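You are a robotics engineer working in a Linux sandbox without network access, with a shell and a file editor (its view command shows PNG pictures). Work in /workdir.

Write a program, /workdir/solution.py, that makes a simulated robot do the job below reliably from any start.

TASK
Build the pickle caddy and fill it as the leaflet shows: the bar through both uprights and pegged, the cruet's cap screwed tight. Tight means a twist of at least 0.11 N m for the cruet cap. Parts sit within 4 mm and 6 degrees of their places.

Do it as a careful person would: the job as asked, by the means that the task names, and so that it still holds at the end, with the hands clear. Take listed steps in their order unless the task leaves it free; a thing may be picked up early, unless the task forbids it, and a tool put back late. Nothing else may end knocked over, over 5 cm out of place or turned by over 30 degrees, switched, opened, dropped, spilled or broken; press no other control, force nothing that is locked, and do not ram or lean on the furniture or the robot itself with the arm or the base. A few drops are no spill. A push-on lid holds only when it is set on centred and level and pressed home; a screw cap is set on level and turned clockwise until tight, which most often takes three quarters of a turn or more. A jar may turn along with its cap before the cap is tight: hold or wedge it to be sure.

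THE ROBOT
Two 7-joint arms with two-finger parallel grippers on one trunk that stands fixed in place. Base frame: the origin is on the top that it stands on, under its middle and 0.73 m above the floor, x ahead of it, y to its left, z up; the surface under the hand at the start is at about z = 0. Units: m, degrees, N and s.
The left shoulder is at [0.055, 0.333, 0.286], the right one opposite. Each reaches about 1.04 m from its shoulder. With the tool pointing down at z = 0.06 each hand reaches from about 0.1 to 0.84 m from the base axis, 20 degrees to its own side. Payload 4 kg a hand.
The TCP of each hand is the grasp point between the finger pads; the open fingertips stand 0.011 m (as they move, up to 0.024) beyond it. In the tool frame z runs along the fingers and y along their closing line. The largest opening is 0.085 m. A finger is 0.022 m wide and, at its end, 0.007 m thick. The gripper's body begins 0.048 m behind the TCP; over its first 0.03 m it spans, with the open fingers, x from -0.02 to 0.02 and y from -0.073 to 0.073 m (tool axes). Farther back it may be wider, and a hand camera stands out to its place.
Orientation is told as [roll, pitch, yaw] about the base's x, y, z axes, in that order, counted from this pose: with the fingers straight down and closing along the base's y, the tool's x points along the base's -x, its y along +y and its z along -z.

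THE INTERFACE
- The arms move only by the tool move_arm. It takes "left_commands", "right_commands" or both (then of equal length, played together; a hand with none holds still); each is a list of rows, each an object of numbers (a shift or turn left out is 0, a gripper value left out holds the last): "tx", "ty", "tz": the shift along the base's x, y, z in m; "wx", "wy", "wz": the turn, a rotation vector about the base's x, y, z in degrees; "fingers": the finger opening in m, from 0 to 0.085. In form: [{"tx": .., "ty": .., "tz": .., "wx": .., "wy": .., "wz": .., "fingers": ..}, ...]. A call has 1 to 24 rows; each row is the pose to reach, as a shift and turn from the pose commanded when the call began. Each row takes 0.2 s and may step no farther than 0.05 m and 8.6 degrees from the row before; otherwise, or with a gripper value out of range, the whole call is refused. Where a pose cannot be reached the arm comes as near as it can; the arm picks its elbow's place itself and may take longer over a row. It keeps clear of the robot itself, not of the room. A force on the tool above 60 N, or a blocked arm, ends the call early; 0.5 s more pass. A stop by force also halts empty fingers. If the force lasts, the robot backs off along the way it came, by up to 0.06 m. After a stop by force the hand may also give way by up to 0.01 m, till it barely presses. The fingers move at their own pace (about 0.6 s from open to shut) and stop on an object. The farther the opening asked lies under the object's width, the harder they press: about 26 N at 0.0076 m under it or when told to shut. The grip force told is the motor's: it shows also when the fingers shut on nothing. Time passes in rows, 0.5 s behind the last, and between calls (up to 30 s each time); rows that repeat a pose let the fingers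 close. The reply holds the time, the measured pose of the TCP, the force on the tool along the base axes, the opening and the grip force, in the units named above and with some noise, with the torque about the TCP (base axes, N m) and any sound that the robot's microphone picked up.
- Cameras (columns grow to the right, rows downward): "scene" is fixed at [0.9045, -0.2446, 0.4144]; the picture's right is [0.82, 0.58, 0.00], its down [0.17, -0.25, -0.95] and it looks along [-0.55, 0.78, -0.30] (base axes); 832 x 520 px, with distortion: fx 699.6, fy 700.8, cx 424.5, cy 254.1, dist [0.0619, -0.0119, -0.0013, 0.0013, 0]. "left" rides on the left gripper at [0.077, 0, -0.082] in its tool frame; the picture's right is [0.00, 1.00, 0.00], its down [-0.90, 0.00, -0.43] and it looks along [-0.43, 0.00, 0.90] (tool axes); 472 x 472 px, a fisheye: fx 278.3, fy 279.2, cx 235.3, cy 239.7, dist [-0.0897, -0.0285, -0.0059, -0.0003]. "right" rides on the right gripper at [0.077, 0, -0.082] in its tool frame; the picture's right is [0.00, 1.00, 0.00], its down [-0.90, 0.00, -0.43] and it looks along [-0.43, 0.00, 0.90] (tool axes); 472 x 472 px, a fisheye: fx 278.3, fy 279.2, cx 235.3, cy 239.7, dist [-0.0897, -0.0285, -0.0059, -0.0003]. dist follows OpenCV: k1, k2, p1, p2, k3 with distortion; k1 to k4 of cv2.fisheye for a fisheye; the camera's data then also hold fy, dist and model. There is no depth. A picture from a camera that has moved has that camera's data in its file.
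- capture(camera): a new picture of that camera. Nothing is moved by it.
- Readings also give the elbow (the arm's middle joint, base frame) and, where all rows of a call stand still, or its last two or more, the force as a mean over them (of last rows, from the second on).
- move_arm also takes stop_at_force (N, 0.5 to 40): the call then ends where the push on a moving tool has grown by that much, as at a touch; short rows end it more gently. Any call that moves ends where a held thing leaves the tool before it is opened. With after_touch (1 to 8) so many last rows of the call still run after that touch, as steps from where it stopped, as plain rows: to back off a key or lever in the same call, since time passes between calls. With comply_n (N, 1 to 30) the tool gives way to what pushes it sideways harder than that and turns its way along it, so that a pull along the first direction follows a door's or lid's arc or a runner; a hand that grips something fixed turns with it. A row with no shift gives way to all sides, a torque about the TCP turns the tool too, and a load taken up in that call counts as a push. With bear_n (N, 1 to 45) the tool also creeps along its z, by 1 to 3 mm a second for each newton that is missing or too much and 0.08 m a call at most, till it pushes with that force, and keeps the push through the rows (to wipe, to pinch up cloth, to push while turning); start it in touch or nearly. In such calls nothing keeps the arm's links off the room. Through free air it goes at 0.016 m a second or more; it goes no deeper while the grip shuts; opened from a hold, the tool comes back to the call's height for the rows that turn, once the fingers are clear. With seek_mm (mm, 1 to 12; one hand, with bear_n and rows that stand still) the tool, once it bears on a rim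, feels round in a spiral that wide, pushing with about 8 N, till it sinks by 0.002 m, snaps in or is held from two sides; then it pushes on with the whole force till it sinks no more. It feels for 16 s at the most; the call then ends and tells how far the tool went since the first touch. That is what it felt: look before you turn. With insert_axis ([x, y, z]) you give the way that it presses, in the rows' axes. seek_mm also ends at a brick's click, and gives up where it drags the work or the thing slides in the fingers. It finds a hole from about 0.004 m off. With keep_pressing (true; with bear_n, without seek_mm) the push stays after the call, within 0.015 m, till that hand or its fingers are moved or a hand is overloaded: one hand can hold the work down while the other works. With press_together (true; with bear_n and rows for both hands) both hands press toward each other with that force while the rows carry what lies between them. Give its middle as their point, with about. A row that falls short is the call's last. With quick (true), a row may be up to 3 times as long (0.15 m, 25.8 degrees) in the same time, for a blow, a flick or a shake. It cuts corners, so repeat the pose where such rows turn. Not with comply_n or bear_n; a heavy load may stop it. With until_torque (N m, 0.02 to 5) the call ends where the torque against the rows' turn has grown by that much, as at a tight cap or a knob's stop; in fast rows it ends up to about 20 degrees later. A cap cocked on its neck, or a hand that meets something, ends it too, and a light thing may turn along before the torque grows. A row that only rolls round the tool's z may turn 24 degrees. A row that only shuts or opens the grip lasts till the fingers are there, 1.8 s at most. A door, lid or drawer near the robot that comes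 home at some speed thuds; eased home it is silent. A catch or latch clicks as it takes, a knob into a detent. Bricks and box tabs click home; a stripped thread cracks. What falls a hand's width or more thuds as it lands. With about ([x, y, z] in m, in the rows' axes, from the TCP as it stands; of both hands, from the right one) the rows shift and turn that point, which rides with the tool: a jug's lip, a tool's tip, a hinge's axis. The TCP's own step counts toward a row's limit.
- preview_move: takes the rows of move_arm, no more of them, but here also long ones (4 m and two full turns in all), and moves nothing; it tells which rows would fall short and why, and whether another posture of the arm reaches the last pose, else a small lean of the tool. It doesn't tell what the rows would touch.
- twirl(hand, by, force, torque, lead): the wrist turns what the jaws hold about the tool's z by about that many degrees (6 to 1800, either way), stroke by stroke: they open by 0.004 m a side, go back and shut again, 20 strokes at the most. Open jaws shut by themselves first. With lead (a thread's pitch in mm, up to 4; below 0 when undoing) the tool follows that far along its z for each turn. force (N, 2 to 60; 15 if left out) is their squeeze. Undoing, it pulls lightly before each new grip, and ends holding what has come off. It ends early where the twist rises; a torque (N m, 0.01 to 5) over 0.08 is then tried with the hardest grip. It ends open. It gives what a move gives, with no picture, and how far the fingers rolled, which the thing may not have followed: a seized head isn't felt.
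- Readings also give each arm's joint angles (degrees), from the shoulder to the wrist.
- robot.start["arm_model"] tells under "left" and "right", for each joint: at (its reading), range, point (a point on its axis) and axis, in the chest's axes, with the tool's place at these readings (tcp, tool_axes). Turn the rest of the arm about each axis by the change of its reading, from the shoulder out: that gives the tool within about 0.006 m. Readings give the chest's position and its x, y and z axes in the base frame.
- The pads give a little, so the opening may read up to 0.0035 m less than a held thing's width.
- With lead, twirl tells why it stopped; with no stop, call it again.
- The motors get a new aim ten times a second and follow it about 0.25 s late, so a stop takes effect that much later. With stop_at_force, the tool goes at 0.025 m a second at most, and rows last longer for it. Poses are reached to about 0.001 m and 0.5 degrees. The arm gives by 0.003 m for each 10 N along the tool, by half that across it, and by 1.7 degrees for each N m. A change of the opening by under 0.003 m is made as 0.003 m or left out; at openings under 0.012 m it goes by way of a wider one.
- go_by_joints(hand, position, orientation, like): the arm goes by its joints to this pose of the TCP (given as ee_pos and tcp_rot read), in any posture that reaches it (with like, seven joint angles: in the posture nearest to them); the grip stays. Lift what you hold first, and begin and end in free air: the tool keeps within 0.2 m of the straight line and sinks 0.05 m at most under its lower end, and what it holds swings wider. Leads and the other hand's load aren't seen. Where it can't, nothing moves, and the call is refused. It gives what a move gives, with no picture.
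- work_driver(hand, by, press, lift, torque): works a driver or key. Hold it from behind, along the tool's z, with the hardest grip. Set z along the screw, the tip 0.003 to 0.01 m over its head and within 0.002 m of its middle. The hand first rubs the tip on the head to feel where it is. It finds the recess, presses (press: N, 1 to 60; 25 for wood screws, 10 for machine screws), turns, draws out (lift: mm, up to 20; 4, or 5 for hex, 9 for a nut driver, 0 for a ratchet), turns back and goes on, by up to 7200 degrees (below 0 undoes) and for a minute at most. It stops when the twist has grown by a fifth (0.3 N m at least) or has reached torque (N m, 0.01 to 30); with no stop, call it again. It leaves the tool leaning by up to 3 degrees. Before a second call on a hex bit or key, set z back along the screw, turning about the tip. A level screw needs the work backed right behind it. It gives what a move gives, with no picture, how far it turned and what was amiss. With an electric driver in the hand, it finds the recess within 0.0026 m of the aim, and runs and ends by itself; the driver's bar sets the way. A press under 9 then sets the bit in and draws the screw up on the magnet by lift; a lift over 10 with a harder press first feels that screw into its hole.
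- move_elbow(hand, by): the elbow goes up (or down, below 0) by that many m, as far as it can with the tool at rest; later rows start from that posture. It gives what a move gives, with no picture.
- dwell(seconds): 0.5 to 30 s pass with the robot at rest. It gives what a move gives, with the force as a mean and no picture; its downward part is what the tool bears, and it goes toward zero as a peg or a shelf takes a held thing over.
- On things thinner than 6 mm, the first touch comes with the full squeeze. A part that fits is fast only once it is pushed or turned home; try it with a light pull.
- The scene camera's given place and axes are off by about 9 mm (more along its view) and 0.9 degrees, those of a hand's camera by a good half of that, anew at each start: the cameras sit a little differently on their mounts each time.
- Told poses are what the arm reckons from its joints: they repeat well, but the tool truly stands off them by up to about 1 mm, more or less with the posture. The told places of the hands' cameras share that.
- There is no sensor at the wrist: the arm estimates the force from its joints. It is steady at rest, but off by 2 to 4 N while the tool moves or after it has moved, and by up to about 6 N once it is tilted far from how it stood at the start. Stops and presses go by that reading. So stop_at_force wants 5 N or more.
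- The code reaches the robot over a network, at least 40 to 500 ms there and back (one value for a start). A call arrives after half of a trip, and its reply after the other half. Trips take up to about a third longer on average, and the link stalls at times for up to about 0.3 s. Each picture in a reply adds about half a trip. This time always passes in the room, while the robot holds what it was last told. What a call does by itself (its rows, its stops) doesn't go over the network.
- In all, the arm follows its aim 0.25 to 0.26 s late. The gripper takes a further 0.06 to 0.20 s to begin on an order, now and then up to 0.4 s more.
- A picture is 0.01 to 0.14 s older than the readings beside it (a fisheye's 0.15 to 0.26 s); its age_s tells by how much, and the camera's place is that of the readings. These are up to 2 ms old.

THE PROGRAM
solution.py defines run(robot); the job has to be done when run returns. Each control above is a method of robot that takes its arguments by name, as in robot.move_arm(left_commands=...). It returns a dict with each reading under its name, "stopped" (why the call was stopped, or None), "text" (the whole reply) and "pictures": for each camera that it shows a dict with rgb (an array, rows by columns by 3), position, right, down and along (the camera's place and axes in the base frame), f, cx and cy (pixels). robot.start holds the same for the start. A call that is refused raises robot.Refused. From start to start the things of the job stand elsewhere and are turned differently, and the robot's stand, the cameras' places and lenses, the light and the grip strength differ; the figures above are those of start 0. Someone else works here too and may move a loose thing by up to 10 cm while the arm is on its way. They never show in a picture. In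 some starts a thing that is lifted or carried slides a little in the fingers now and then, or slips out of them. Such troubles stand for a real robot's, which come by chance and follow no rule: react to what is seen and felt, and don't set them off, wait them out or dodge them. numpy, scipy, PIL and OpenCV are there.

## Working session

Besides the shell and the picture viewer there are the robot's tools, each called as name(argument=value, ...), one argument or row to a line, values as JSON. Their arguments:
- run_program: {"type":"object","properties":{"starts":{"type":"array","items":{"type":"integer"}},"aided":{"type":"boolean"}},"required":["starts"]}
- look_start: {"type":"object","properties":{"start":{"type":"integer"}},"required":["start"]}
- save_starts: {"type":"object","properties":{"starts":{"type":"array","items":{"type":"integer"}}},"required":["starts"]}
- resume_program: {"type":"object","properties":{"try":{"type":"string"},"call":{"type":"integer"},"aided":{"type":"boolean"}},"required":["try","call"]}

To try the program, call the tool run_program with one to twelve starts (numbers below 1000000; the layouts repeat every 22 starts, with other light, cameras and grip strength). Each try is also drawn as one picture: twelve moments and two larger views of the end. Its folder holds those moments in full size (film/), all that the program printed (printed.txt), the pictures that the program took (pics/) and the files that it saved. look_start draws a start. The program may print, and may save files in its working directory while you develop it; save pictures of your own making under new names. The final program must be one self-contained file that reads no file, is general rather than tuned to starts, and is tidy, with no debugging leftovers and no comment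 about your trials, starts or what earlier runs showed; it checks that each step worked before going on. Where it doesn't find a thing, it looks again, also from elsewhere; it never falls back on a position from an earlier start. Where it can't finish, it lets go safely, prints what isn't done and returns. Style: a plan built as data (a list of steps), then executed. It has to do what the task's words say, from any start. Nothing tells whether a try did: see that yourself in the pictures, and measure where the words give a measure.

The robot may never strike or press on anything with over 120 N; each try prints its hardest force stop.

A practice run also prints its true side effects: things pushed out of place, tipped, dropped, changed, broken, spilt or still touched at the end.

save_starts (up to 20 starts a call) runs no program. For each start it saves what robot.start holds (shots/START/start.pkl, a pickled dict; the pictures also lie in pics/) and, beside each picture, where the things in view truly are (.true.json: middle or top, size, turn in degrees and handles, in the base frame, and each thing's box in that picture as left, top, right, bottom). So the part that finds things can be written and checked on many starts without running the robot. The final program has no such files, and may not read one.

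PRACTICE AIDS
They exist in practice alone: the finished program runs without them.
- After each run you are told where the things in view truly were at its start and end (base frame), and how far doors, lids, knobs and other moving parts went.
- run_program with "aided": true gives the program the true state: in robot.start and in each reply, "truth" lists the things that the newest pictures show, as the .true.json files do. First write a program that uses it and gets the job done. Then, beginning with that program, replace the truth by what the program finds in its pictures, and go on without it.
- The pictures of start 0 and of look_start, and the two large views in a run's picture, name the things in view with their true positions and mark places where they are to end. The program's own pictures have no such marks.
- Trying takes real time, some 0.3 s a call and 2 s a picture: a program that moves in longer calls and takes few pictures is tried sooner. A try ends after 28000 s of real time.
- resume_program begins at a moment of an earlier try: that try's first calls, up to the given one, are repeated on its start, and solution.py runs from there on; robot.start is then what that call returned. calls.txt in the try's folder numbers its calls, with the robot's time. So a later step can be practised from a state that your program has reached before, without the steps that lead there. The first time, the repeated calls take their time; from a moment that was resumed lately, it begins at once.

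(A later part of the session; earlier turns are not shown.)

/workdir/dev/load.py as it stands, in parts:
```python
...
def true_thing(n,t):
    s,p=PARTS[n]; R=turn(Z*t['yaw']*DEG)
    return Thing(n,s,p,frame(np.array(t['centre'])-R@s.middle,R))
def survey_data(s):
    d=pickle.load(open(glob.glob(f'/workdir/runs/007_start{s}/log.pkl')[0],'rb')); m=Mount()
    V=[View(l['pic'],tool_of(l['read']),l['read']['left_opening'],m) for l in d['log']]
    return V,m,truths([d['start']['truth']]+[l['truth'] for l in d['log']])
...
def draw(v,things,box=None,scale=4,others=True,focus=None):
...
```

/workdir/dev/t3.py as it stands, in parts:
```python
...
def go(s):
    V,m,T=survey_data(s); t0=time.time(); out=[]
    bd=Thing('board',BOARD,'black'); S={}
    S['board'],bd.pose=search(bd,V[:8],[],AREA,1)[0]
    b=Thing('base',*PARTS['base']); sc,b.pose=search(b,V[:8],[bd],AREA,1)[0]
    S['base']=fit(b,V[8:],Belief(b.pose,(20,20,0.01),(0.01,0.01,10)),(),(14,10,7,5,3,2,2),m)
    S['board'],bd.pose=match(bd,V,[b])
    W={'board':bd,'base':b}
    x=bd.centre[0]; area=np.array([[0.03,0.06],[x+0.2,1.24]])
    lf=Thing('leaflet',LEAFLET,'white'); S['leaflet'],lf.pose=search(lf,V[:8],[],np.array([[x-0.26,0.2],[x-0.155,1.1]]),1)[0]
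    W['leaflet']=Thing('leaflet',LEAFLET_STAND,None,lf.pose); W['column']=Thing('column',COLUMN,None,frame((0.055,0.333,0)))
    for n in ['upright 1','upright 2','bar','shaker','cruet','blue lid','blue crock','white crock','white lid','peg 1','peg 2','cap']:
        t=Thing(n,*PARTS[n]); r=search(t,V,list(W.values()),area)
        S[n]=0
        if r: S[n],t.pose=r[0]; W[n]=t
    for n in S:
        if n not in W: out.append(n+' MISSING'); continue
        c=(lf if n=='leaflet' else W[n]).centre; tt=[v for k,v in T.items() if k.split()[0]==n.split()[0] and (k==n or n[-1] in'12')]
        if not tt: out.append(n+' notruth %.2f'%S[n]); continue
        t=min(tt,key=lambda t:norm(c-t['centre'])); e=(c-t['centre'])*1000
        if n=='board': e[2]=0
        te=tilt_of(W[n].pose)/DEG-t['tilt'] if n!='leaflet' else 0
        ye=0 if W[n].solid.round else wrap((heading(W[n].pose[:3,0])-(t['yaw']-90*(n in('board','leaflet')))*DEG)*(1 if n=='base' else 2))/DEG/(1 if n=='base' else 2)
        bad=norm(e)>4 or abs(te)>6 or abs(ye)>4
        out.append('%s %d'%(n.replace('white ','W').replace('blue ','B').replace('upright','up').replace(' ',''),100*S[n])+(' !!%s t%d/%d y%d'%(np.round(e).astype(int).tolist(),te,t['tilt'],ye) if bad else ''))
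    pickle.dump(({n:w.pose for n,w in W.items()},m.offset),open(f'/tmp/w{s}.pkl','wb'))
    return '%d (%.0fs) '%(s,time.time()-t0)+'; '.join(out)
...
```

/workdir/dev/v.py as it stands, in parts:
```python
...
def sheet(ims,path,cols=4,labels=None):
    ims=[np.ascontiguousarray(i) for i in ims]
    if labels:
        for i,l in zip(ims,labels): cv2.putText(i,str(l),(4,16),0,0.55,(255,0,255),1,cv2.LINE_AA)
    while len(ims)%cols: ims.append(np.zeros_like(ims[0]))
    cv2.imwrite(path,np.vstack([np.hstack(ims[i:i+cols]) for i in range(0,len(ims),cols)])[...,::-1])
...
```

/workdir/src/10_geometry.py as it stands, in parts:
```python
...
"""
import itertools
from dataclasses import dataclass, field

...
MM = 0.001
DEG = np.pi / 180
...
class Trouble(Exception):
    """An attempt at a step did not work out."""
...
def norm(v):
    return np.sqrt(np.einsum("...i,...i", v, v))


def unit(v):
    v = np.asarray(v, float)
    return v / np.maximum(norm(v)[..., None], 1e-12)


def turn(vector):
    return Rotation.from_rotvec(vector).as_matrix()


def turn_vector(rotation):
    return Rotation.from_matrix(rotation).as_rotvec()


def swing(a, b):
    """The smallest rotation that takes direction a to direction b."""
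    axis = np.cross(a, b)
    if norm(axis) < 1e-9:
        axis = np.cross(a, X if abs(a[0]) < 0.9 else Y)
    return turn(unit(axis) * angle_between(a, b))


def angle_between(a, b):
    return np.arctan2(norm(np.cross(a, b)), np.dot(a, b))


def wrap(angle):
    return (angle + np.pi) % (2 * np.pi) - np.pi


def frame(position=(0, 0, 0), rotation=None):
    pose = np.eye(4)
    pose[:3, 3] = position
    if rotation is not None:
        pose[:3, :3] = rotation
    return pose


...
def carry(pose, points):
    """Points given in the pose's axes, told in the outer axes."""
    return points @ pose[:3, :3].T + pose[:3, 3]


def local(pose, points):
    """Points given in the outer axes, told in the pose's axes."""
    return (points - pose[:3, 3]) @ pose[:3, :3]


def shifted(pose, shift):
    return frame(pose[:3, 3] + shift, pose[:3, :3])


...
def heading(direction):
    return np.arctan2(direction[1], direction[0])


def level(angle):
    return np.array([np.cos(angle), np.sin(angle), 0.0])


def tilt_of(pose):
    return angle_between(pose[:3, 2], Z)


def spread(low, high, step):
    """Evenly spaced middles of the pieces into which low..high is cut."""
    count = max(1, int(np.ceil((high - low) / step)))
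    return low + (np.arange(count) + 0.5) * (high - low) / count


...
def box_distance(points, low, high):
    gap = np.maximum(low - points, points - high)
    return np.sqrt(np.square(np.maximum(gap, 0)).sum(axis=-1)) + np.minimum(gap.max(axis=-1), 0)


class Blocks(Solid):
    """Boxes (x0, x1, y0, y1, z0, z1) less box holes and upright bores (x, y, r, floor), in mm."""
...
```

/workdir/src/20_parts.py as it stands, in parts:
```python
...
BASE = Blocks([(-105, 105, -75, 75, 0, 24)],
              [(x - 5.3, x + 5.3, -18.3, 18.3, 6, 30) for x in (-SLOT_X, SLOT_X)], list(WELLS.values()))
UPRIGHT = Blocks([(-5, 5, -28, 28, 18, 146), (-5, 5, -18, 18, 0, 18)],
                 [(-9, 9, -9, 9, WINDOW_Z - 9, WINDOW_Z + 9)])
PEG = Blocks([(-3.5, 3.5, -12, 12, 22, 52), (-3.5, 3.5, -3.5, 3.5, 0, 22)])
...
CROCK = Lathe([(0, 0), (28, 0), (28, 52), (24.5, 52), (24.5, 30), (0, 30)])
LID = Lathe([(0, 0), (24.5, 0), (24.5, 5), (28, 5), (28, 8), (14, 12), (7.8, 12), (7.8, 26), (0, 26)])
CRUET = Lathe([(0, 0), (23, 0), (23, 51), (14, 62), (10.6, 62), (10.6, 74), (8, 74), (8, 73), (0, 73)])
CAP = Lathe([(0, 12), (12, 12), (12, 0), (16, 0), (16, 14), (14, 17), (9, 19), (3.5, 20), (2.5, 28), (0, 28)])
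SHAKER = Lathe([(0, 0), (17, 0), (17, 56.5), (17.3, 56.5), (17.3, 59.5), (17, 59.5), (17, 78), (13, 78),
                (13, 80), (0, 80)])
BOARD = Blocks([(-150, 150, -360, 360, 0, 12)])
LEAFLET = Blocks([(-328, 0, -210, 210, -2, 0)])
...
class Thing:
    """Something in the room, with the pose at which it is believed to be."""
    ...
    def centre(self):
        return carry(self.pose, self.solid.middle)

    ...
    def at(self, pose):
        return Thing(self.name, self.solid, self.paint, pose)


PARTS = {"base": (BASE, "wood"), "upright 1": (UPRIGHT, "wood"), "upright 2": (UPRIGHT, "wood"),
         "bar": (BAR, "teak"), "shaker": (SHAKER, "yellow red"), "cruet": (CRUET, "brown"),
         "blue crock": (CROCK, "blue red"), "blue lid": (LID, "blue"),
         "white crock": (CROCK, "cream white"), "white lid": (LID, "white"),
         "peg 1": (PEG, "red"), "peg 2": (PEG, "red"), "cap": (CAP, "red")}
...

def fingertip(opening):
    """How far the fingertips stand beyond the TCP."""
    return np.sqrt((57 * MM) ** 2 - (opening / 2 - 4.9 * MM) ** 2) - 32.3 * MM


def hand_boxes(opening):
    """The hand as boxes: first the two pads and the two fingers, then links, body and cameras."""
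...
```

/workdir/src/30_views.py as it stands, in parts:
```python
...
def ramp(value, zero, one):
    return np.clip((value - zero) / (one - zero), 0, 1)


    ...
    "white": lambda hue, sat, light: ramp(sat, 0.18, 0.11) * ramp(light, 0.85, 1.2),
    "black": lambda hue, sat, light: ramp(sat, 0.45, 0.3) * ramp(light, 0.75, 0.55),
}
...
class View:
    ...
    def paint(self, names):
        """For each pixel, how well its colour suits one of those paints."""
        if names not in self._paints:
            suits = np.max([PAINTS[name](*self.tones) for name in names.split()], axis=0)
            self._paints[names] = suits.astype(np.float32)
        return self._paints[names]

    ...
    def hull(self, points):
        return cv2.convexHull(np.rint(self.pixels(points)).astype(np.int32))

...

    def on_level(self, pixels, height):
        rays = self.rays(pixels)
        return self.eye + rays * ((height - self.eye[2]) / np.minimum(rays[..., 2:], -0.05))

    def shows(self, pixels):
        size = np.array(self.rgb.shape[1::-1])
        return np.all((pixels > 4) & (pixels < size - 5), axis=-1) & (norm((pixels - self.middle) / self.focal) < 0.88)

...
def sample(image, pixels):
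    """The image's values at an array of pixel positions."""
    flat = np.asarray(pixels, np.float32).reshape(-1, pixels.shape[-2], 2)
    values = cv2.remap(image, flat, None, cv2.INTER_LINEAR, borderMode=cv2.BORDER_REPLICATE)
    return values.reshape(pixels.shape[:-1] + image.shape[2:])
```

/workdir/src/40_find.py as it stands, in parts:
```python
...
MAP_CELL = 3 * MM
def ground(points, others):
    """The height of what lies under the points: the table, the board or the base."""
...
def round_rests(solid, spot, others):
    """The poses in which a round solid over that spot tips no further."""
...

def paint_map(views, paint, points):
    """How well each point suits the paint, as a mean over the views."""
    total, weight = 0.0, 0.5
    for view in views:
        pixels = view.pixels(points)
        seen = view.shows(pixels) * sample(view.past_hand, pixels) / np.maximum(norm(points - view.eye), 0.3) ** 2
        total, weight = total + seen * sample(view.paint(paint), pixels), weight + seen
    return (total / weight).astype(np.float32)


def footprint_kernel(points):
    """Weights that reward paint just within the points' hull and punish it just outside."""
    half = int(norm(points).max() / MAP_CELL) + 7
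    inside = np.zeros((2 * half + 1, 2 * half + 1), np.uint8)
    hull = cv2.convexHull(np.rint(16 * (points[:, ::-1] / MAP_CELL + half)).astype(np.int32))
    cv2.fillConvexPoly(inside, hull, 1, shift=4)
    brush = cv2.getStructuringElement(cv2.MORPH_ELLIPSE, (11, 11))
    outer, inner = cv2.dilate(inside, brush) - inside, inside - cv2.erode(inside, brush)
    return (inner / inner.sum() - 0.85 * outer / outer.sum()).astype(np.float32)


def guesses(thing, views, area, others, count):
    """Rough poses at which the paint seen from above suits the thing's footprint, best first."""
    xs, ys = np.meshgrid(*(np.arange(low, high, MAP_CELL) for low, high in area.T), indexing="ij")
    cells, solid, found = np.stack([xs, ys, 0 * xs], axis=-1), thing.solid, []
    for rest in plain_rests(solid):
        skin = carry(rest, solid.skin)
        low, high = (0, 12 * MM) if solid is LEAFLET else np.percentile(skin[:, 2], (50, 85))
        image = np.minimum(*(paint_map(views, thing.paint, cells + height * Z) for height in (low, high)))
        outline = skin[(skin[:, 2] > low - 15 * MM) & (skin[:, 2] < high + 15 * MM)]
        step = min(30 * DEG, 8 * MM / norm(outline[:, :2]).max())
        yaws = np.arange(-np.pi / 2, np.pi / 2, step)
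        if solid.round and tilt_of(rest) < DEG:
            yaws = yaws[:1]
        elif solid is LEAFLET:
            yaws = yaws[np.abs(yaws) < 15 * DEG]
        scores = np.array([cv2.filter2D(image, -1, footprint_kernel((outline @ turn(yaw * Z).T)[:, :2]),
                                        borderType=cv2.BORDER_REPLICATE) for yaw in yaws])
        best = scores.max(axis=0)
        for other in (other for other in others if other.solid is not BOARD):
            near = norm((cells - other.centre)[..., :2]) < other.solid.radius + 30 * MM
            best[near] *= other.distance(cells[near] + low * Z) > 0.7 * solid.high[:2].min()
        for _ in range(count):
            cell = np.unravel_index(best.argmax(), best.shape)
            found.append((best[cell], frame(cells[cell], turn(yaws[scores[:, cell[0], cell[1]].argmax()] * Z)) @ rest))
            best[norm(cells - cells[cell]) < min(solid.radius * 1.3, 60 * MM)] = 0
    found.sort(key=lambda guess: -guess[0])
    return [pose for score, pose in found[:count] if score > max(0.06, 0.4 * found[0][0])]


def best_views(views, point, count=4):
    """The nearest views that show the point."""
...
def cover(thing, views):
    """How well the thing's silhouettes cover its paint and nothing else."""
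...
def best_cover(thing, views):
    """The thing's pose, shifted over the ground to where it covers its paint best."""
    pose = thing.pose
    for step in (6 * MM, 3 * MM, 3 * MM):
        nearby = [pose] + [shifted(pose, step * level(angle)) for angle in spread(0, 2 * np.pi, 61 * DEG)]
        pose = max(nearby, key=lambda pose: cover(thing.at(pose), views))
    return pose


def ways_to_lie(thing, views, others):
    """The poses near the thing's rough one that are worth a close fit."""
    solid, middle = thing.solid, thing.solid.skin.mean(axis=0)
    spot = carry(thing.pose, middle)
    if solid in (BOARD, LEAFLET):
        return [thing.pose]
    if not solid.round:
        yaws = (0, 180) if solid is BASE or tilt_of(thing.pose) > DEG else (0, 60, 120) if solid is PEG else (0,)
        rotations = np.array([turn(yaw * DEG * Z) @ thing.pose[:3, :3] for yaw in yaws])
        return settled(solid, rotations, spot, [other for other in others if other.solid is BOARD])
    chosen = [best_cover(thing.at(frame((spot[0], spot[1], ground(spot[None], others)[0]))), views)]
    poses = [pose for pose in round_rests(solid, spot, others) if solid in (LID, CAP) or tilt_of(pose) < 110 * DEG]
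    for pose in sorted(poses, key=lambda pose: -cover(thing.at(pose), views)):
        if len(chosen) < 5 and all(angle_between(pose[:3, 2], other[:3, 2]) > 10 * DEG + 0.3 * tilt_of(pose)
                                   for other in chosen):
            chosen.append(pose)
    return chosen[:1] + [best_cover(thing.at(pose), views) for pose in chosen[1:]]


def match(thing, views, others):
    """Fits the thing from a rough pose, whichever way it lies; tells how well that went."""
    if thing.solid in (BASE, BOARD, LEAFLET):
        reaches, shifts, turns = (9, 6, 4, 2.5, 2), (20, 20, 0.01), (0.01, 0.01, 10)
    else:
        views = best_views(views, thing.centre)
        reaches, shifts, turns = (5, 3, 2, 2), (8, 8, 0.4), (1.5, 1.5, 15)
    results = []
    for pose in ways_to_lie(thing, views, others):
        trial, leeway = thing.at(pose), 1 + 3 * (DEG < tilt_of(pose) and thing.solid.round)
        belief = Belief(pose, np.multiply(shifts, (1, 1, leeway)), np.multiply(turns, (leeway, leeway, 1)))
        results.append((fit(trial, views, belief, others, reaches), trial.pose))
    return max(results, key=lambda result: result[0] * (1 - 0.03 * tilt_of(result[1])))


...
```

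```bash
cd /workdir && cat > src/50_arm.py <<'E'
# ---------------------------------------------------------------- moving an arm

POINTING_DOWN = np.diag([-1.0, 1.0, -1.0])
WIDE_OPEN = 85 * MM


def tool_axes(yaw, lean=(0, 0, 0)):
    return turn(lean) @ turn(yaw * Z) @ POINTING_DOWN


def backed(tool, distance):
    return shifted(tool, -distance * tool[:3, 2])


def gap_between(a, b):
    """The distance and the angle between two poses."""
    return norm(b[:3, 3] - a[:3, 3]), norm(turn_vector(b[:3, :3] @ a[:3, :3].T))


def line(start, end, step=45 * MM, angle=8 * DEG):
    """Poses along the straight way from start (left out) to end."""
    distance, rotation = gap_between(start, end)
    count = max(1, int(np.ceil(max(distance / step, rotation / angle))))
    shift, spin = end[:3, 3] - start[:3, 3], turn_vector(end[:3, :3] @ start[:3, :3].T)
    return [frame(start[:3, 3] + shift * k / count, turn(spin * k / count) @ start[:3, :3])
            for k in range(1, count + 1)]


def rows_through(poses, step=45 * MM, angle=8 * DEG):
    """Evenly paced poses along a chain of poses, the first left out."""
    pieces = [pose for a, b in zip(poses, poses[1:]) for pose in line(a, b, step / 6, angle / 6)]
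    rows = [poses[0]]
    for pose, following in zip(pieces, pieces[1:]):
        distance, rotation = gap_between(rows[-1], following)
        if distance > step or rotation > angle:
            rows.append(pose)
    return rows[1:] + [poses[-1]]


class Arm:
    """The readings and the moves of one arm."""

    def __init__(self, robot, side):
        self.robot, self.side = robot, side
        self.note(robot.start)

    def note(self, reply):
        def read(name):
            return np.array(reply[f"{self.side}_{name}"], float)

        rotation = Rotation.from_euler("xyz", read("tcp_rot"), degrees=True).as_matrix()
        self.pose = frame(read("ee_pos"), rotation @ POINTING_DOWN)
        self.opening, self.force, self.torque = float(read("opening")), read("wrist_force"), read("torque")
        self.stopped = reply["stopped"]

    def _commands(self, poses, opening):
        rows = []
        for pose in poses:
            step = np.r_[pose[:3, 3] - self.pose[:3, 3], turn_vector(pose[:3, :3] @ self.pose[:3, :3].T) / DEG]
            rows.append(dict(zip(("tx", "ty", "tz", "wx", "wy", "wz"), map(float, step))))
            if opening is not None:
                rows[-1]["fingers"] = float(np.clip(opening, 0, WIDE_OPEN))
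        return {f"{self.side}_commands": rows}

    def play(self, poses, opening=None, **options):
        """Plays the poses as rows; tells whether all of them ran."""
        while poses:
            rows, poses = poses[:24], poses[24:]
            self.note(self.robot.move_arm(**self._commands(rows, opening), **options))
            if self.stopped:
                return False
            if poses:
                poses = line(self.pose, poses[0]) + poses[1:]
        return True

    def move(self, pose, step=45 * MM, opening=None, **options):
        return self.play(line(self.pose, pose, step), opening, **options)

    def roll(self, angle, step=22 * DEG, **options):
        """Turns the tool about its own axis."""
        return self.play(line(self.pose, self.pose @ frame(rotation=turn(angle * Z)), angle=step), **options)

    def set_opening(self, opening):
        self.play([self.pose], opening)

    def rest(self, seconds=0.5):
        self.note(self.robot.dwell(seconds=seconds))
E
cat > src/55_plan.py <<'E'


# ---------------------------------------------------------------- reach and room of the left hand

SHOULDER = np.array([0.055, 0.333, 0.286])
UPPER_ARM, FOREARM, HAND_LENGTH = 0.421, 0.314, 0.309
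SHORTEST_SPAN, LONGEST_SPAN = 0.275, 0.718
APPROACH = 50 * MM


def polar(tool):
    """The wrist's bearing, radius and height about the shoulder, the tool's roll and its lean."""
    wrist = backed(tool, HAND_LENGTH)[:3, 3] - SHOULDER
    lean = swing(-Z, tool[:3, 2])
    yaw = heading(-lean.T @ tool[:3, 0])
    return np.r_[heading(wrist), norm(wrist[:2]), wrist[2], wrap(heading(wrist) - yaw - np.pi),
                 turn(-yaw * Z) @ turn_vector(lean)]


def from_polar(values):
    bearing, radius, height, roll = values[:4]
    rotation = turn((bearing - roll - np.pi) * Z) @ tool_axes(0, values[4:])
    return backed(frame(SHOULDER + radius * level(bearing) + height * Z, rotation), -HAND_LENGTH)


def strain(tool):
    """How awkward a pose is for the arm; infinite where it is out of reach."""
    wrist = backed(tool, HAND_LENGTH)[:3, 3] - SHOULDER
    span = norm(wrist)
    if not SHORTEST_SPAN < span < LONGEST_SPAN or tool[2, 2] > -np.cos(63 * DEG) or norm(wrist[:2]) < 0.17:
        return np.inf
    droop = np.arccos((span ** 2 + FOREARM ** 2 - UPPER_ARM ** 2) / (2 * span * FOREARM))
    bend = angle_between(turn(droop * unit(np.cross(Z, wrist))) @ wrist, tool[:3, 2])
    roll = polar(tool)[3]
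    if bend > 108 * DEG or abs(roll) > 160 * DEG or abs(heading(wrist)) > 125 * DEG:
        return np.inf
    return (roll / (130 * DEG)) ** 4 + ramp(span, 0.66, LONGEST_SPAN) ** 2 + ramp(span, 0.32, SHORTEST_SPAN) ** 2


@functools.cache
def hand_skin(millimetres):
    """Points all over the hand at that opening."""
    points = []
    for box in hand_boxes(millimetres * MM):
        ends = np.reshape(box, (3, 2))
        step = np.interp(ends[2, 1], (-165, -60, -10), (14, 7, 4))
        grid = np.stack(np.meshgrid(*(np.linspace(a, b, int((b - a) / step) + 2) for a, b in ends)), axis=-1)
        points.append(grid[np.any((grid == ends[:, 0]) | (grid == ends[:, 1]), axis=-1)])
    return np.vstack(points) * MM


def hand_points(tool, opening):
    return carry(tool, hand_skin(round(opening / MM)))


def gaps(points, things, enough=20 * MM):
    """How near the points come to the table and to each thing, as far as that is under enough."""
    found = [min(points[:, 2].min(), enough)]
    low, high = points.min(axis=0), points.max(axis=0)
    for thing in things:
        if box_distance(thing.centre, low, high) < thing.solid.radius + enough:
            seen = local(thing.pose, points)
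            near = seen[np.all((seen > thing.solid.low - enough) & (seen < thing.solid.high + enough), axis=1)]
            found.append(thing.solid.distance(near).min(initial=enough))
    return np.array(found)


def crowding(points, things):
    """How closely things crowd round the points; infinite where one touches."""
    found = gaps(points, things, 12 * MM)
    return np.inf if found.min() < 0.9 * MM else 3 * np.sum((1 - found / (12 * MM)) ** 2)


def route(start, goal, body, things, margin=14 * MM):
    """Poses from start to goal, round the shoulder and just high enough for the body to pass."""
    a, b = polar(start), polar(goal)
    count = int(max(gap_between(start, goal)[0] / (20 * MM), norm((b - a)[3:]) / (9 * DEG))) + 2
    ways, lifts = np.linspace(a, b, count), []

    def raised(values, lift):
        height = values[2] + lift
        radius = np.clip(values[1], np.sqrt(max(SHORTEST_SPAN ** 2 - height ** 2, 0)), np.sqrt(0.727 ** 2 - height ** 2))
        return from_polar(np.r_[values[0], radius, height, values[3:]])

    for values in ways:
        clear = (lift for lift in np.arange(0, 0.3, 10 * MM)
                 if gaps(carry(raised(values, lift), body), things, margin).min() >= margin)
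        lifts.append(next(clear, None))
    if None in lifts:
        raise Trouble("there is no free way for the hand")
    rising = np.minimum(np.maximum.accumulate(lifts), np.maximum.accumulate(lifts[::-1])[::-1])
    lifts = np.max([rising, np.r_[rising[1:], 0], np.r_[0, rising[:-1]]], axis=0)
    return [start] + [raised(values, lift) for values, lift in zip(ways, lifts)] + [goal]


def viewpoints(thing, others, opening, near):
    """Two tool poses from which the camera sees the thing closely and from different sides."""
    point, offers, chosen = thing.centre, [], []
    leans = [np.zeros(3)] + [tilt * DEG * level(way) for tilt in (18, 36) for way in spread(0, 2 * np.pi, 45 * DEG)]
    for yaw, lean, distance in itertools.product(spread(0, 2 * np.pi, 20 * DEG), leans, (70 * MM, 110 * MM)):
        tool = backed(frame(point, tool_axes(yaw, lean)), distance + min(thing.solid.radius, 70 * MM))
        cost = strain(tool) + (norm(lean) / (20 * DEG)) ** 2 + 10 * distance
        if cost < np.inf:
            offers.append((cost, tool))
    for _ in range(2):
        roll = polar(chosen[-1] if chosen else near)[3]
        for _, tool in sorted(offers, key=lambda offer: offer[0] + 0.4 * abs(polar(offer[1])[3] - roll)):
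            eye = carry(tool, CAMERA_PLACE)
            sight = np.linspace(point, eye, 40)[6:]
            apart = all(angle_between(eye - point, carry(other, CAMERA_PLACE) - point) > 27 * DEG for other in chosen)
            if apart and gaps(sight, others).min() > 8 * MM and gaps(hand_points(tool, opening), others).min() > 16 * MM:
                chosen.append(tool)
                break
    return chosen


# ---------------------------------------------------------------- ways to hold the parts

ALL_ROUND, BY_FACES, BY_EDGES = tuple(range(0, 360, 15)), (0, 180), (90, 270)
SLANTS = (0, 10, -10, 20, -20, 32, -32, 45, -45, 57, -57, 72, -72, 87, -87)


@dataclass(frozen=True)
class Grip:
    """A point of a part between the pads, how far the tips reach past it, and the part's width there (mm)."""
    point: tuple
    depth: float
    width: float
    spins: tuple = ALL_ROUND
    cost: float = 0.0

    @property
    def opening(self):
        return min(WIDE_OPEN, (self.width + 18) * MM)

    def tool(self, spin, slant):
        """The tool's pose in the part's axes."""
        over = frame(np.multiply(self.point, MM), tool_axes(0, slant * DEG * Y))
        return frame(rotation=turn(spin * DEG * Z)) @ backed(over, fingertip(self.width * MM) - self.depth * MM)


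GRIPS = {
    CROCK: [Grip((0, 0, 38), 10, 56)],
    CRUET: [Grip((0, 0, 41), 9, 46)],
    SHAKER: [Grip((0, 0, 66), 12, 34), Grip((0, 0, 62), 6, 34, cost=1)],
    LID: [Grip((0, 0, 20), 6.5, 15.6), Grip((0, 0, 21), 3, 15.6, cost=3), Grip((0, 0, 6), 2, 56, cost=8)],
    CAP: [Grip((0, 0, 8), 5.5, 32), Grip((0, 0, 9), 3, 32, cost=2), Grip((0, 0, 9), 0, 32, cost=5)],
    UPRIGHT: [Grip((0, 0, 135), 15, 10, BY_FACES), Grip((0, 0, 110), -6, 56, BY_EDGES, 8)],
    PEG: [Grip((0, 0, 44), 7, 7, BY_FACES), Grip((0, 0, 44), -7, 24, BY_EDGES, 8)],
}


@dataclass
class Hold:
    """How to take a thing to a goal: the grip, and the tool's poses where it takes and where it leaves it."""
    cost: float
    grip: Grip
    take: np.ndarray
    leave: np.ndarray


def easy_poses(thing, grip, slant, others, opening):
    """The least awkward few tool poses for that grip on the thing, each with its cost."""
    tools = [thing.pose @ grip.tool(spin, slant) for spin in grip.spins]
    found = []
    for cost, tool in sorted(((strain(tool) + strain(backed(tool, APPROACH)), tool) for tool in tools),
                             key=lambda offer: offer[0]):
        if cost == np.inf or (len(found) > 2 and cost > sorted(c for c, _ in found)[2]):
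            break
        swept = np.vstack([hand_points(tool, grip.width * MM), hand_points(shifted(tool, 20 * MM * Z), grip.width * MM)]
                          + [hand_points(backed(tool, share * APPROACH), opening) for share in (0, 0.5, 1)])
        cost += crowding(swept, others)
        if cost < np.inf and thing.distance(hand_points(tool, opening)).min() > 2 * MM:
            found.append((cost, tool))
    return found


def find_hold(thing, goal, others, grips, slants=SLANTS, avoid=()):
    """The best way to take the thing to the goal in one grip, or None; tool poses to avoid cost more."""
    best = None
    for base_cost, grip, slant in sorted(((grip.cost + (slant / 22) ** 2, grip, slant) for grip in grips
                                          for slant in slants), key=lambda offer: offer[0]):
        if best and base_cost > best.cost:
            break
        takes = easy_poses(thing, grip, slant, others, grip.opening)
        leaves = easy_poses(thing.at(goal), grip, slant, others, (grip.width + 9) * MM) if takes else []
        for (a, take), (b, leave) in itertools.product(takes, leaves):
            tried = sum(gap_between(take, pose)[1] < 25 * DEG and gap_between(take, pose)[0] < 20 * MM for pose in avoid)
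            rolling = abs(polar(take)[3] - polar(leave)[3]) * (0.2 + abs(slant) / 30)
            if best is None or base_cost + a + b + rolling + 4 * tried < best.cost:
                best = Hold(base_cost + a + b + rolling + 4 * tried, grip, take, leave)
    return best
E
python3 - <<'E'
p='/workdir/src/10_geometry.py'; s=open(p).read()
s=s.replace("import itertools\n","import functools\nimport itertools\n")
open(p,'w').write(s)
p='/workdir/src/20_parts.py'; s=open(p).read()
s=s.replace('''def fingertip(opening):''','''CAMERA_PLACE = np.array([77, 0, -82]) * MM


def fingertip(opening):''')
open(p,'w').write(s)
E
OMP_NUM_THREADS=1 python3 dev/t3.py 9 10 11 12 13 17
```

```text
9 (24s) board 44; base 96; leaflet 37; up1 69; up2 65; bar 85; shaker 63; cruet 27 !![77, 444, 0] t0/0 y0; Blid 62; Bcrock 21 !![5, -5, 1] t87/0 y0; Wcrock 71; Wlid 64; peg1 56; peg2 43 !![-151, -37, 0] t0/0 y31; cap 51 !![4, -2, -6] t-30/31 y0
10 (25s) board 38; base 93; leaflet 55 !![-2, 4, -1] t0/0 y0; up1 65; up2 61; bar 81; shaker 60 !![2, 2, -4] t0/90 y0; cruet 24 !![122, -196, -26] t90/0 y0; Blid 57; Bcrock 34 !![-5, 1, 4] t-22/23 y0; Wcrock 64; Wlid 57; peg1 47 !![0, 0, 0] t0/0 y4; peg2 29 !![-230, 96, -22] t89/0 y58; cap 47 !![3, 13, -1] t94/0 y0
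11 (23s) board 45; base 88; leaflet 52 !![-2, -3, -1] t0/0 y0; up1 63; up2 50; bar 83; shaker 70; cruet 27 !![-1, 9, 0] t0/0 y0; Blid 65; Bcrock 76; Wcrock 82; Wlid 63; peg1 67; peg2 60; cap 52 !![5, -2, -7] t-35/36 y0
12 (22s) board 44; base 93; leaflet 48; up1 72; up2 67; bar 89; shaker 66; cruet 50; Blid 61; Bcrock 55; Wcrock 69; Wlid 82; peg1 55; peg2 54; cap 66
13 (24s) board 44; base 92; leaflet 61; up1 70; up2 63; bar 89; shaker 69; cruet 59; Blid 75; Bcrock 60; Wcrock 37 !![0, -6, 0] t1/0 y0; Wlid 67; peg1 63; peg2 59; cap 66
17 (25s) board 41; base 91; leaflet 64; up1 82; up2 64; bar 90; shaker 80; cruet 46; Blid 76; Bcrock 50; Wcrock 66; Wlid 65; peg1 65; peg2 31 !![1, -6, 0] t0/0 y32; cap 68
```

```bash
cd /workdir && cat > /tmp/a.py <<'E'
exec(open('/workdir/dev/load.py').read())
ims=[];L=[]
for s,n in [(9,'cruet'),(10,'cruet'),(9,'peg 1'),(10,'peg 1'),(9,'blue crock')]:
    V,m,T=survey_data(s); P,m.offset=pickle.load(open(f'/tmp/w{s}.pkl','rb'))
    t=true_thing(n,T[n]); O=[Thing(k,PARTS[k][0],None,P[k]) for k in P if k in PARTS and k[:3]!=n[:3]]+[Thing('b',BOARD,None,P['board'])]
    print(s,n,np.round(t.centre,3),match(t,V,O)[0],[np.round(carry(g,t.solid.middle),3).tolist() for g in guesses(t,V,np.array([[0.03,0.06],[0.57,1.24]]),O,4)])
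    for k,v in enumerate((best_views(V,t.centre)*4)[:4]):
        ims.append(draw(v,[t] if T[n]['tilt']==0 else [],100,2,focus=t.centre)); L.append(f'{s} {n}')
        keep=v.rgb; v.rgb=cv2.cvtColor((v.paint(t.paint)*255).astype(np.uint8),cv2.COLOR_GRAY2RGB)
        ims.append(draw(v,[],100,2,focus=t.centre)); L.append('')
        v.rgb=keep
sheet(ims,'/tmp/s.png',8,L)
E
python3 /tmp/a.py 2>&1 | tail -5
```

```text
9 cruet [0.497 0.265 0.037] 0.5122608395230333 [[0.564, 0.717, 0.049], [0.381, 0.911, 0.035], [0.564, 0.06, 0.049], [0.567, 0.779, 0.035]]
10 cruet [0.453 0.298 0.049] 0.400942411395954 [[0.564, 0.108, 0.049], [0.567, 0.363, 0.049], [0.444, 0.318, 0.049], [0.456, 0.287, 0.035]]
9 peg 1 [0.47  0.36  0.038] 0.53476051234392 [[0.468, 0.942, 0.038], [0.216, 0.384, 0.016], [0.318, 0.903, 0.038], [0.483, 0.953, 0.016]]
10 peg 1 [0.478 0.355 0.038] 0.46053378595419153 [[0.247, 0.453, 0.016], [0.462, 0.933, 0.038], [0.564, 0.682, 0.016], [0.267, 0.483, 0.038]]
9 blue crock [0.325 0.907 0.038] 0.5195775999780478 [[0.33, 0.882, 0.038], [0.204, 0.9, 0.038], [0.567, 0.942, 0.038], [0.567, 0.783, 0.038]]
```

View /tmp/s.png

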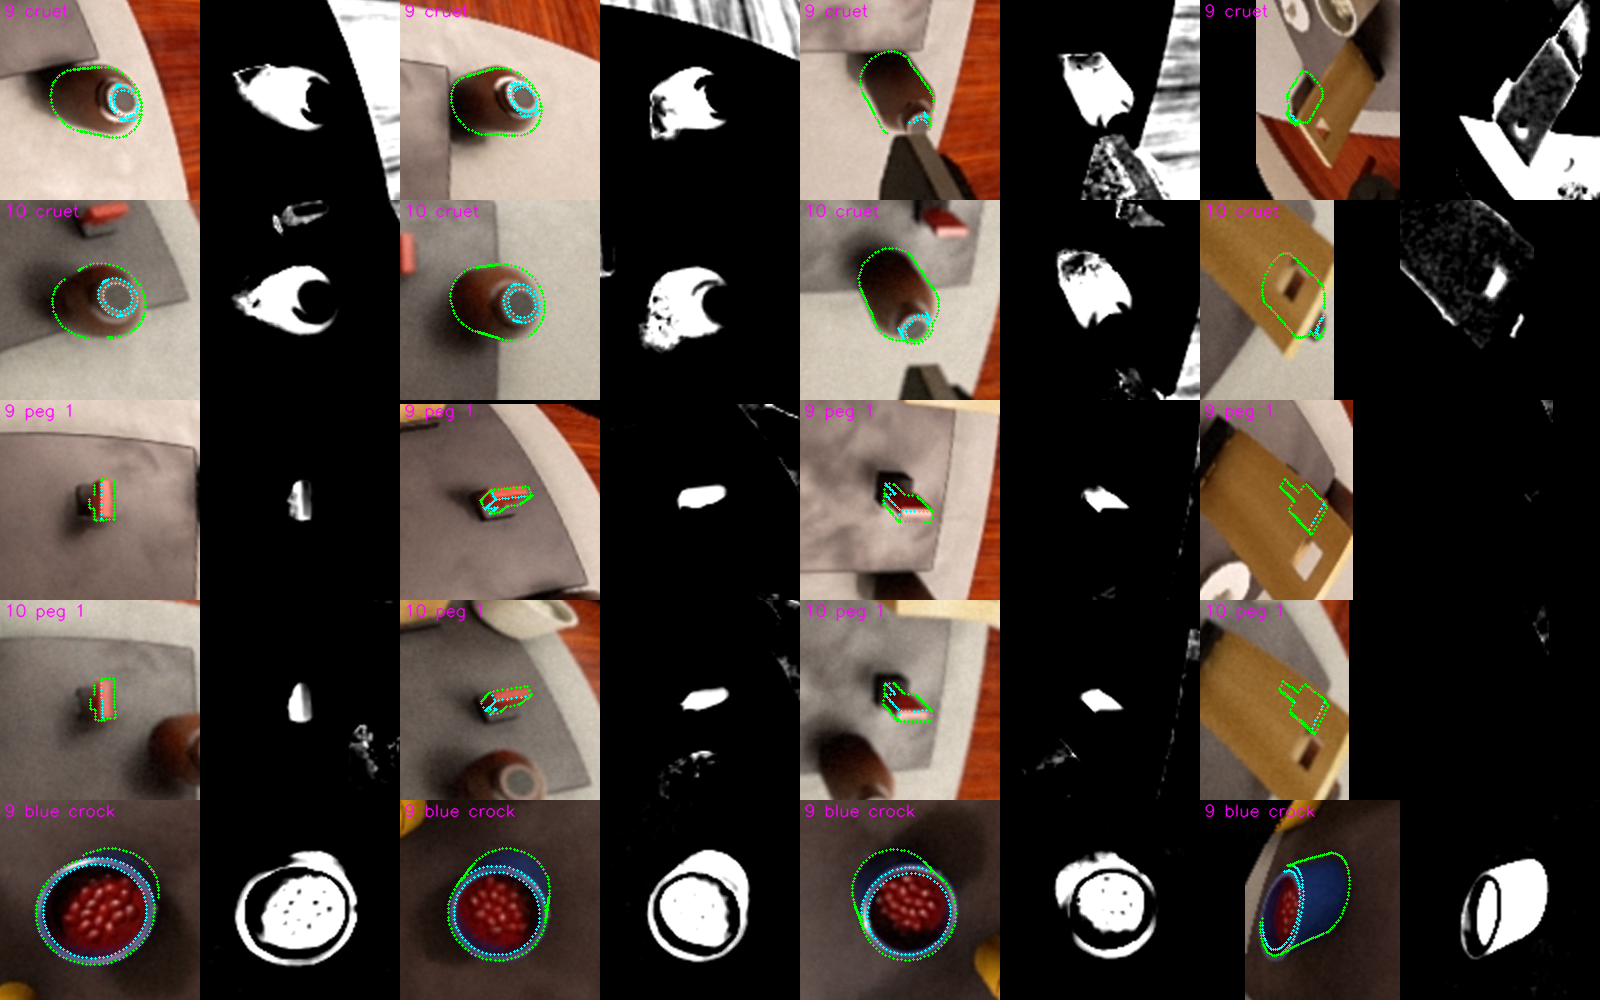

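```bash
cd /workdir && python3 - <<'E'
p='/workdir/src/40_find.py'; s=open(p).read()
s=s.replace('''def paint_map(views, paint, points):
    """How well each point suits the paint, as a mean over the views."""
    total, weight = 0.0, 0.5
    for view in views:
        pixels = view.pixels(points)
        seen = view.shows(pixels) * sample(view.past_hand, pixels) / np.maximum(norm(points - view.eye), 0.3) ** 2
''','''def telling_pixels(view, others):
    """The pixels that show neither the hand, nor a known part, nor the floor beyond the table."""
    mask = view.past_hand.copy()
    for other in others:
        if other.solid is TABLE:
            mask *= view.table_x < other.pose[0, 3] - 2 * MM
        elif other.name in PARTS and other.solid is not BASE and (other.centre - view.eye) @ view.pose[:3, 2] > 50 * MM:
            cv2.fillConvexPoly(mask, view.hull(carry(other.pose, other.solid.skin)), 0)
    return mask


def paint_map(views, masks, paint, points):
    """How well each point suits the paint, as a mean over the views."""
    total, weight = 0.0, 2.0
    for view, mask in zip(views, masks):
        pixels = view.pixels(points)
        seen = view.shows(pixels) * sample(mask, pixels) / np.maximum(norm(points - view.eye), 0.3) ** 2
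''')
s=s.replace('''    xs, ys = np.meshgrid(*(np.arange(low, high, MAP_CELL) for low, high in area.T), indexing="ij")
    cells, solid, found = np.stack([xs, ys, 0 * xs], axis=-1), thing.solid, []
''','''    cells, masks = map_cells(area), [telling_pixels(view, others) for view in views]
    solid, found = thing.solid, []
''')
s=s.replace("paint_map(views, thing.paint, cells","paint_map(views, masks, thing.paint, cells")
s=s.replace("if other.solid is not BOARD):\n            near","if other.solid not in (TABLE, BOARD)):\n            near")
s=s.replace('''def footprint_kernel(''','''def map_cells(area):
    xs, ys = np.meshgrid(*(np.arange(low, high, MAP_CELL) for low, high in area.T), indexing="ij")
    return np.stack([xs, ys, 0 * xs], axis=-1)


def table_edge(views, board):
    """The x at which the grey of the table ends in front of the board."""
    cells = map_cells(board.centre[:2] + np.array([[0.16, -0.36], [0.4, 0.36]]))
    grey = np.median(paint_map(views, [view.past_hand for view in views], "grey", cells), axis=1)
    return cells[np.argmax(np.cumsum(grey - 0.5)), 0, 0]


def footprint_kernel(''')
open(p,'w').write(s)
p='/workdir/src/30_views.py'; s=open(p).read()
s=s.replace('''    "black":''','''    "grey": lambda hue, sat, light: ramp(sat, 0.4, 0.25),
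    "black":''')
s=s.replace('''    def on_level(self, pixels, height):
        rays = self.rays(pixels)
        return self.eye + rays * ((height - self.eye[2]) / np.minimum(rays[..., 2:], -0.05))
''','''    @functools.cached_property
    def table_x(self):
        """For each pixel, the x at which its ray meets the table's level."""
        rays = self.rays(np.indices(self.rgb.shape[1::-1]).T)
        return self.eye[0] - rays[..., 0] * self.eye[2] / np.minimum(rays[..., 2], -0.05)
''')
open(p,'w').write(s)
p='/workdir/src/20_parts.py'; s=open(p).read()
s=s.replace('''BOARD = Blocks''','''TABLE = Blocks([(-3000, 0, -1500, 1500, -30, 0)], outlined=False)
BOARD = Blocks''')
open(p,'w').write(s)
p='/workdir/src/55_plan.py'; s=open(p).read()
s=s.replace('''    """How near the points come to the table and to each thing, as far as that is under enough."""
    found = [min(points[:, 2].min(), enough)]''','''    """How near the points come to each thing, as far as that is under enough."""
    found = [enough]''')
open(p,'w').write(s)
p='/workdir/dev/t3.py'; s=open(p).read()
s=s.replace("x=bd.centre[0]; area=np.array([[0.03,0.06],[x+0.2,1.24]])","x=bd.centre[0]; ed=table_edge(V,bd); out.append('edge %d'%((ed-x)*1000)); area=np.array([[0.03,0.06],[ed,1.24]]); W['table']=Thing('table',TABLE,None,frame((ed,0,0)))")
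s=s.replace("'peg 1','peg 2','cap']","'cap','peg 1','peg 2']")
s=s.replace("out.append('%s %d'%(n.replace","(bad or S[n]<0.45) and out.append('%s %d'%(n.replace")
open(p,'w').write(s)
E
OMP_NUM_THREADS=1 python3 dev/t3.py
```

```text
1 (25s) edge 181; board 39; leaflet 52 !![-4, 3, -1] t0/0 y0; shaker 67 !![1, 2, -3] t-1/90 y0; peg2 54 !![2, -2, 0] t0/0 y4
2 (25s) edge 187; Bcrock 34 !![3, -3, 0] t0/0 y0
3 (24s) edge 199; Wcrock 36 !![1, 0, 4] t48/26 y0
4 (24s) edge 199; cap 54 !![5, -2, -6] t-28/29 y0
6 (24s) edge 196; board 41; leaflet 39 !![-4, 2, -1] t0/0 y0; shaker 58 !![3, 0, -3] t0/90 y0; cap 50 !![3, 3, -6] t-28/29 y0
7 (23s) edge 199; board 39; cruet 45 !![3, 4, 0] t1/0 y0; Bcrock 31 !![-8, -3, 5] t79/17 y0
9 (22s) edge 199; board 44; leaflet 37; cruet 26 !![-10, 19, 0] t1/0 y0; Bcrock 21 !![5, -5, 1] t87/0 y0; cap 51 !![4, -2, -6] t-30/31 y0
10 (22s) edge 196; board 38; leaflet 55 !![-2, 4, -1] t0/0 y0; shaker 61 !![2, 1, -4] t0/90 y0; cruet 41; Bcrock 34 !![-5, 1, 4] t-22/23 y0; Wcrock 37 !![-3, 5, 6] t60/26 y0; peg1 47 !![0, 0, 0] t0/0 y4
11 (22s) edge 199; leaflet 52 !![-2, -3, -1] t0/0 y0; cruet 22 !![-3, 15, 12] t1/0 y0; cap 52 !![5, -2, -7] t-35/36 y0
12 (22s) edge 211; board 44
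13 (23s) edge 199; board 44; Wcrock 38 !![-1, -12, -12] t1/0 y0
17 (23s) edge 196; board 41; up2 35 !![-301, 26, -12] t2/0 y-1; cruet 41; Wcrock 32 !![-8, 4, 8] t79/17 y0; peg2 32
```

```bash
cd /workdir && python3 - <<'E'
p='/workdir/src/40_find.py'; s=open(p).read()
s=s.replace("mask *= view.table_x < other.pose[0, 3] - 2 * MM",'mask *= 1 - view.paint("brown red") * (view.table_x > other.pose[0, 3] - 2 * MM)')
s=s.replace("for step in (6 * MM, 3 * MM, 3 * MM):","for step in np.array([8, 6, 4, 2.5, 1.5]) * MM:")
a=s.index("    chosen = [best_cover(thing.at(frame((spot"); b=s.index("def match(")
s=s[:a]+'''    spot = carry(best_cover(thing.at(frame((spot[0], spot[1], ground(spot[None], others)[0]))), views), middle)
    chosen = [frame((spot[0], spot[1], ground(spot[None], others)[0]))]
    rests = sorted(round_rests(solid, spot, others), key=lambda pose: -cover(thing.at(pose), views))
    for low, high, apart in ((5, 45, 12), (45, 110, 50), (110, 181, 40))[:3 if solid in (LID, CAP) else 2]:
        kind = [pose for pose in rests if low < tilt_of(pose) / DEG < high]
        chosen += kind[:1] + [pose for pose in kind if angle_between(pose[:3, 2], kind[0][:3, 2]) > apart * DEG][:1]
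    return chosen[:1] + [best_cover(thing.at(pose), views) for pose in chosen[1:]]


'''+s[b:]
open(p,'w').write(s)
E
(OMP_NUM_THREADS=1 python3 dev/t3.py 3 4 7 9 10 11 13 17)
```

```text
3 (22s) edge 199
4 (23s) edge 199; cap 71 !![2, -2, -1] t6/29 y0
7 (23s) edge 199; board 39; Bcrock 38
9 (24s) edge 199; board 44; leaflet 37; cruet 35 !![-4, 11, 4] t15/0 y0; cap 70 !![1, -2, -1] t6/31 y0
10 (25s) edge 196; board 38; leaflet 55 !![-2, 4, -1] t0/0 y0; cruet 40; Bcrock 41; peg1 47 !![0, 0, 0] t0/0 y4
11 (25s) edge 199; leaflet 52 !![-2, -3, -1] t0/0 y0; cruet 54 !![1, 3, 1] t10/0 y0; Wlid 35 !![0, -1, -9] t135/33 y0; cap 75 !![1, -1, -2] t7/36 y0
13 (24s) edge 199; board 44; Wcrock 44 !![0, -3, -1] t8/0 y0
17 (25s) edge 196; board 41; Wlid 58 !![1, 6, -8] t147/17 y0
```

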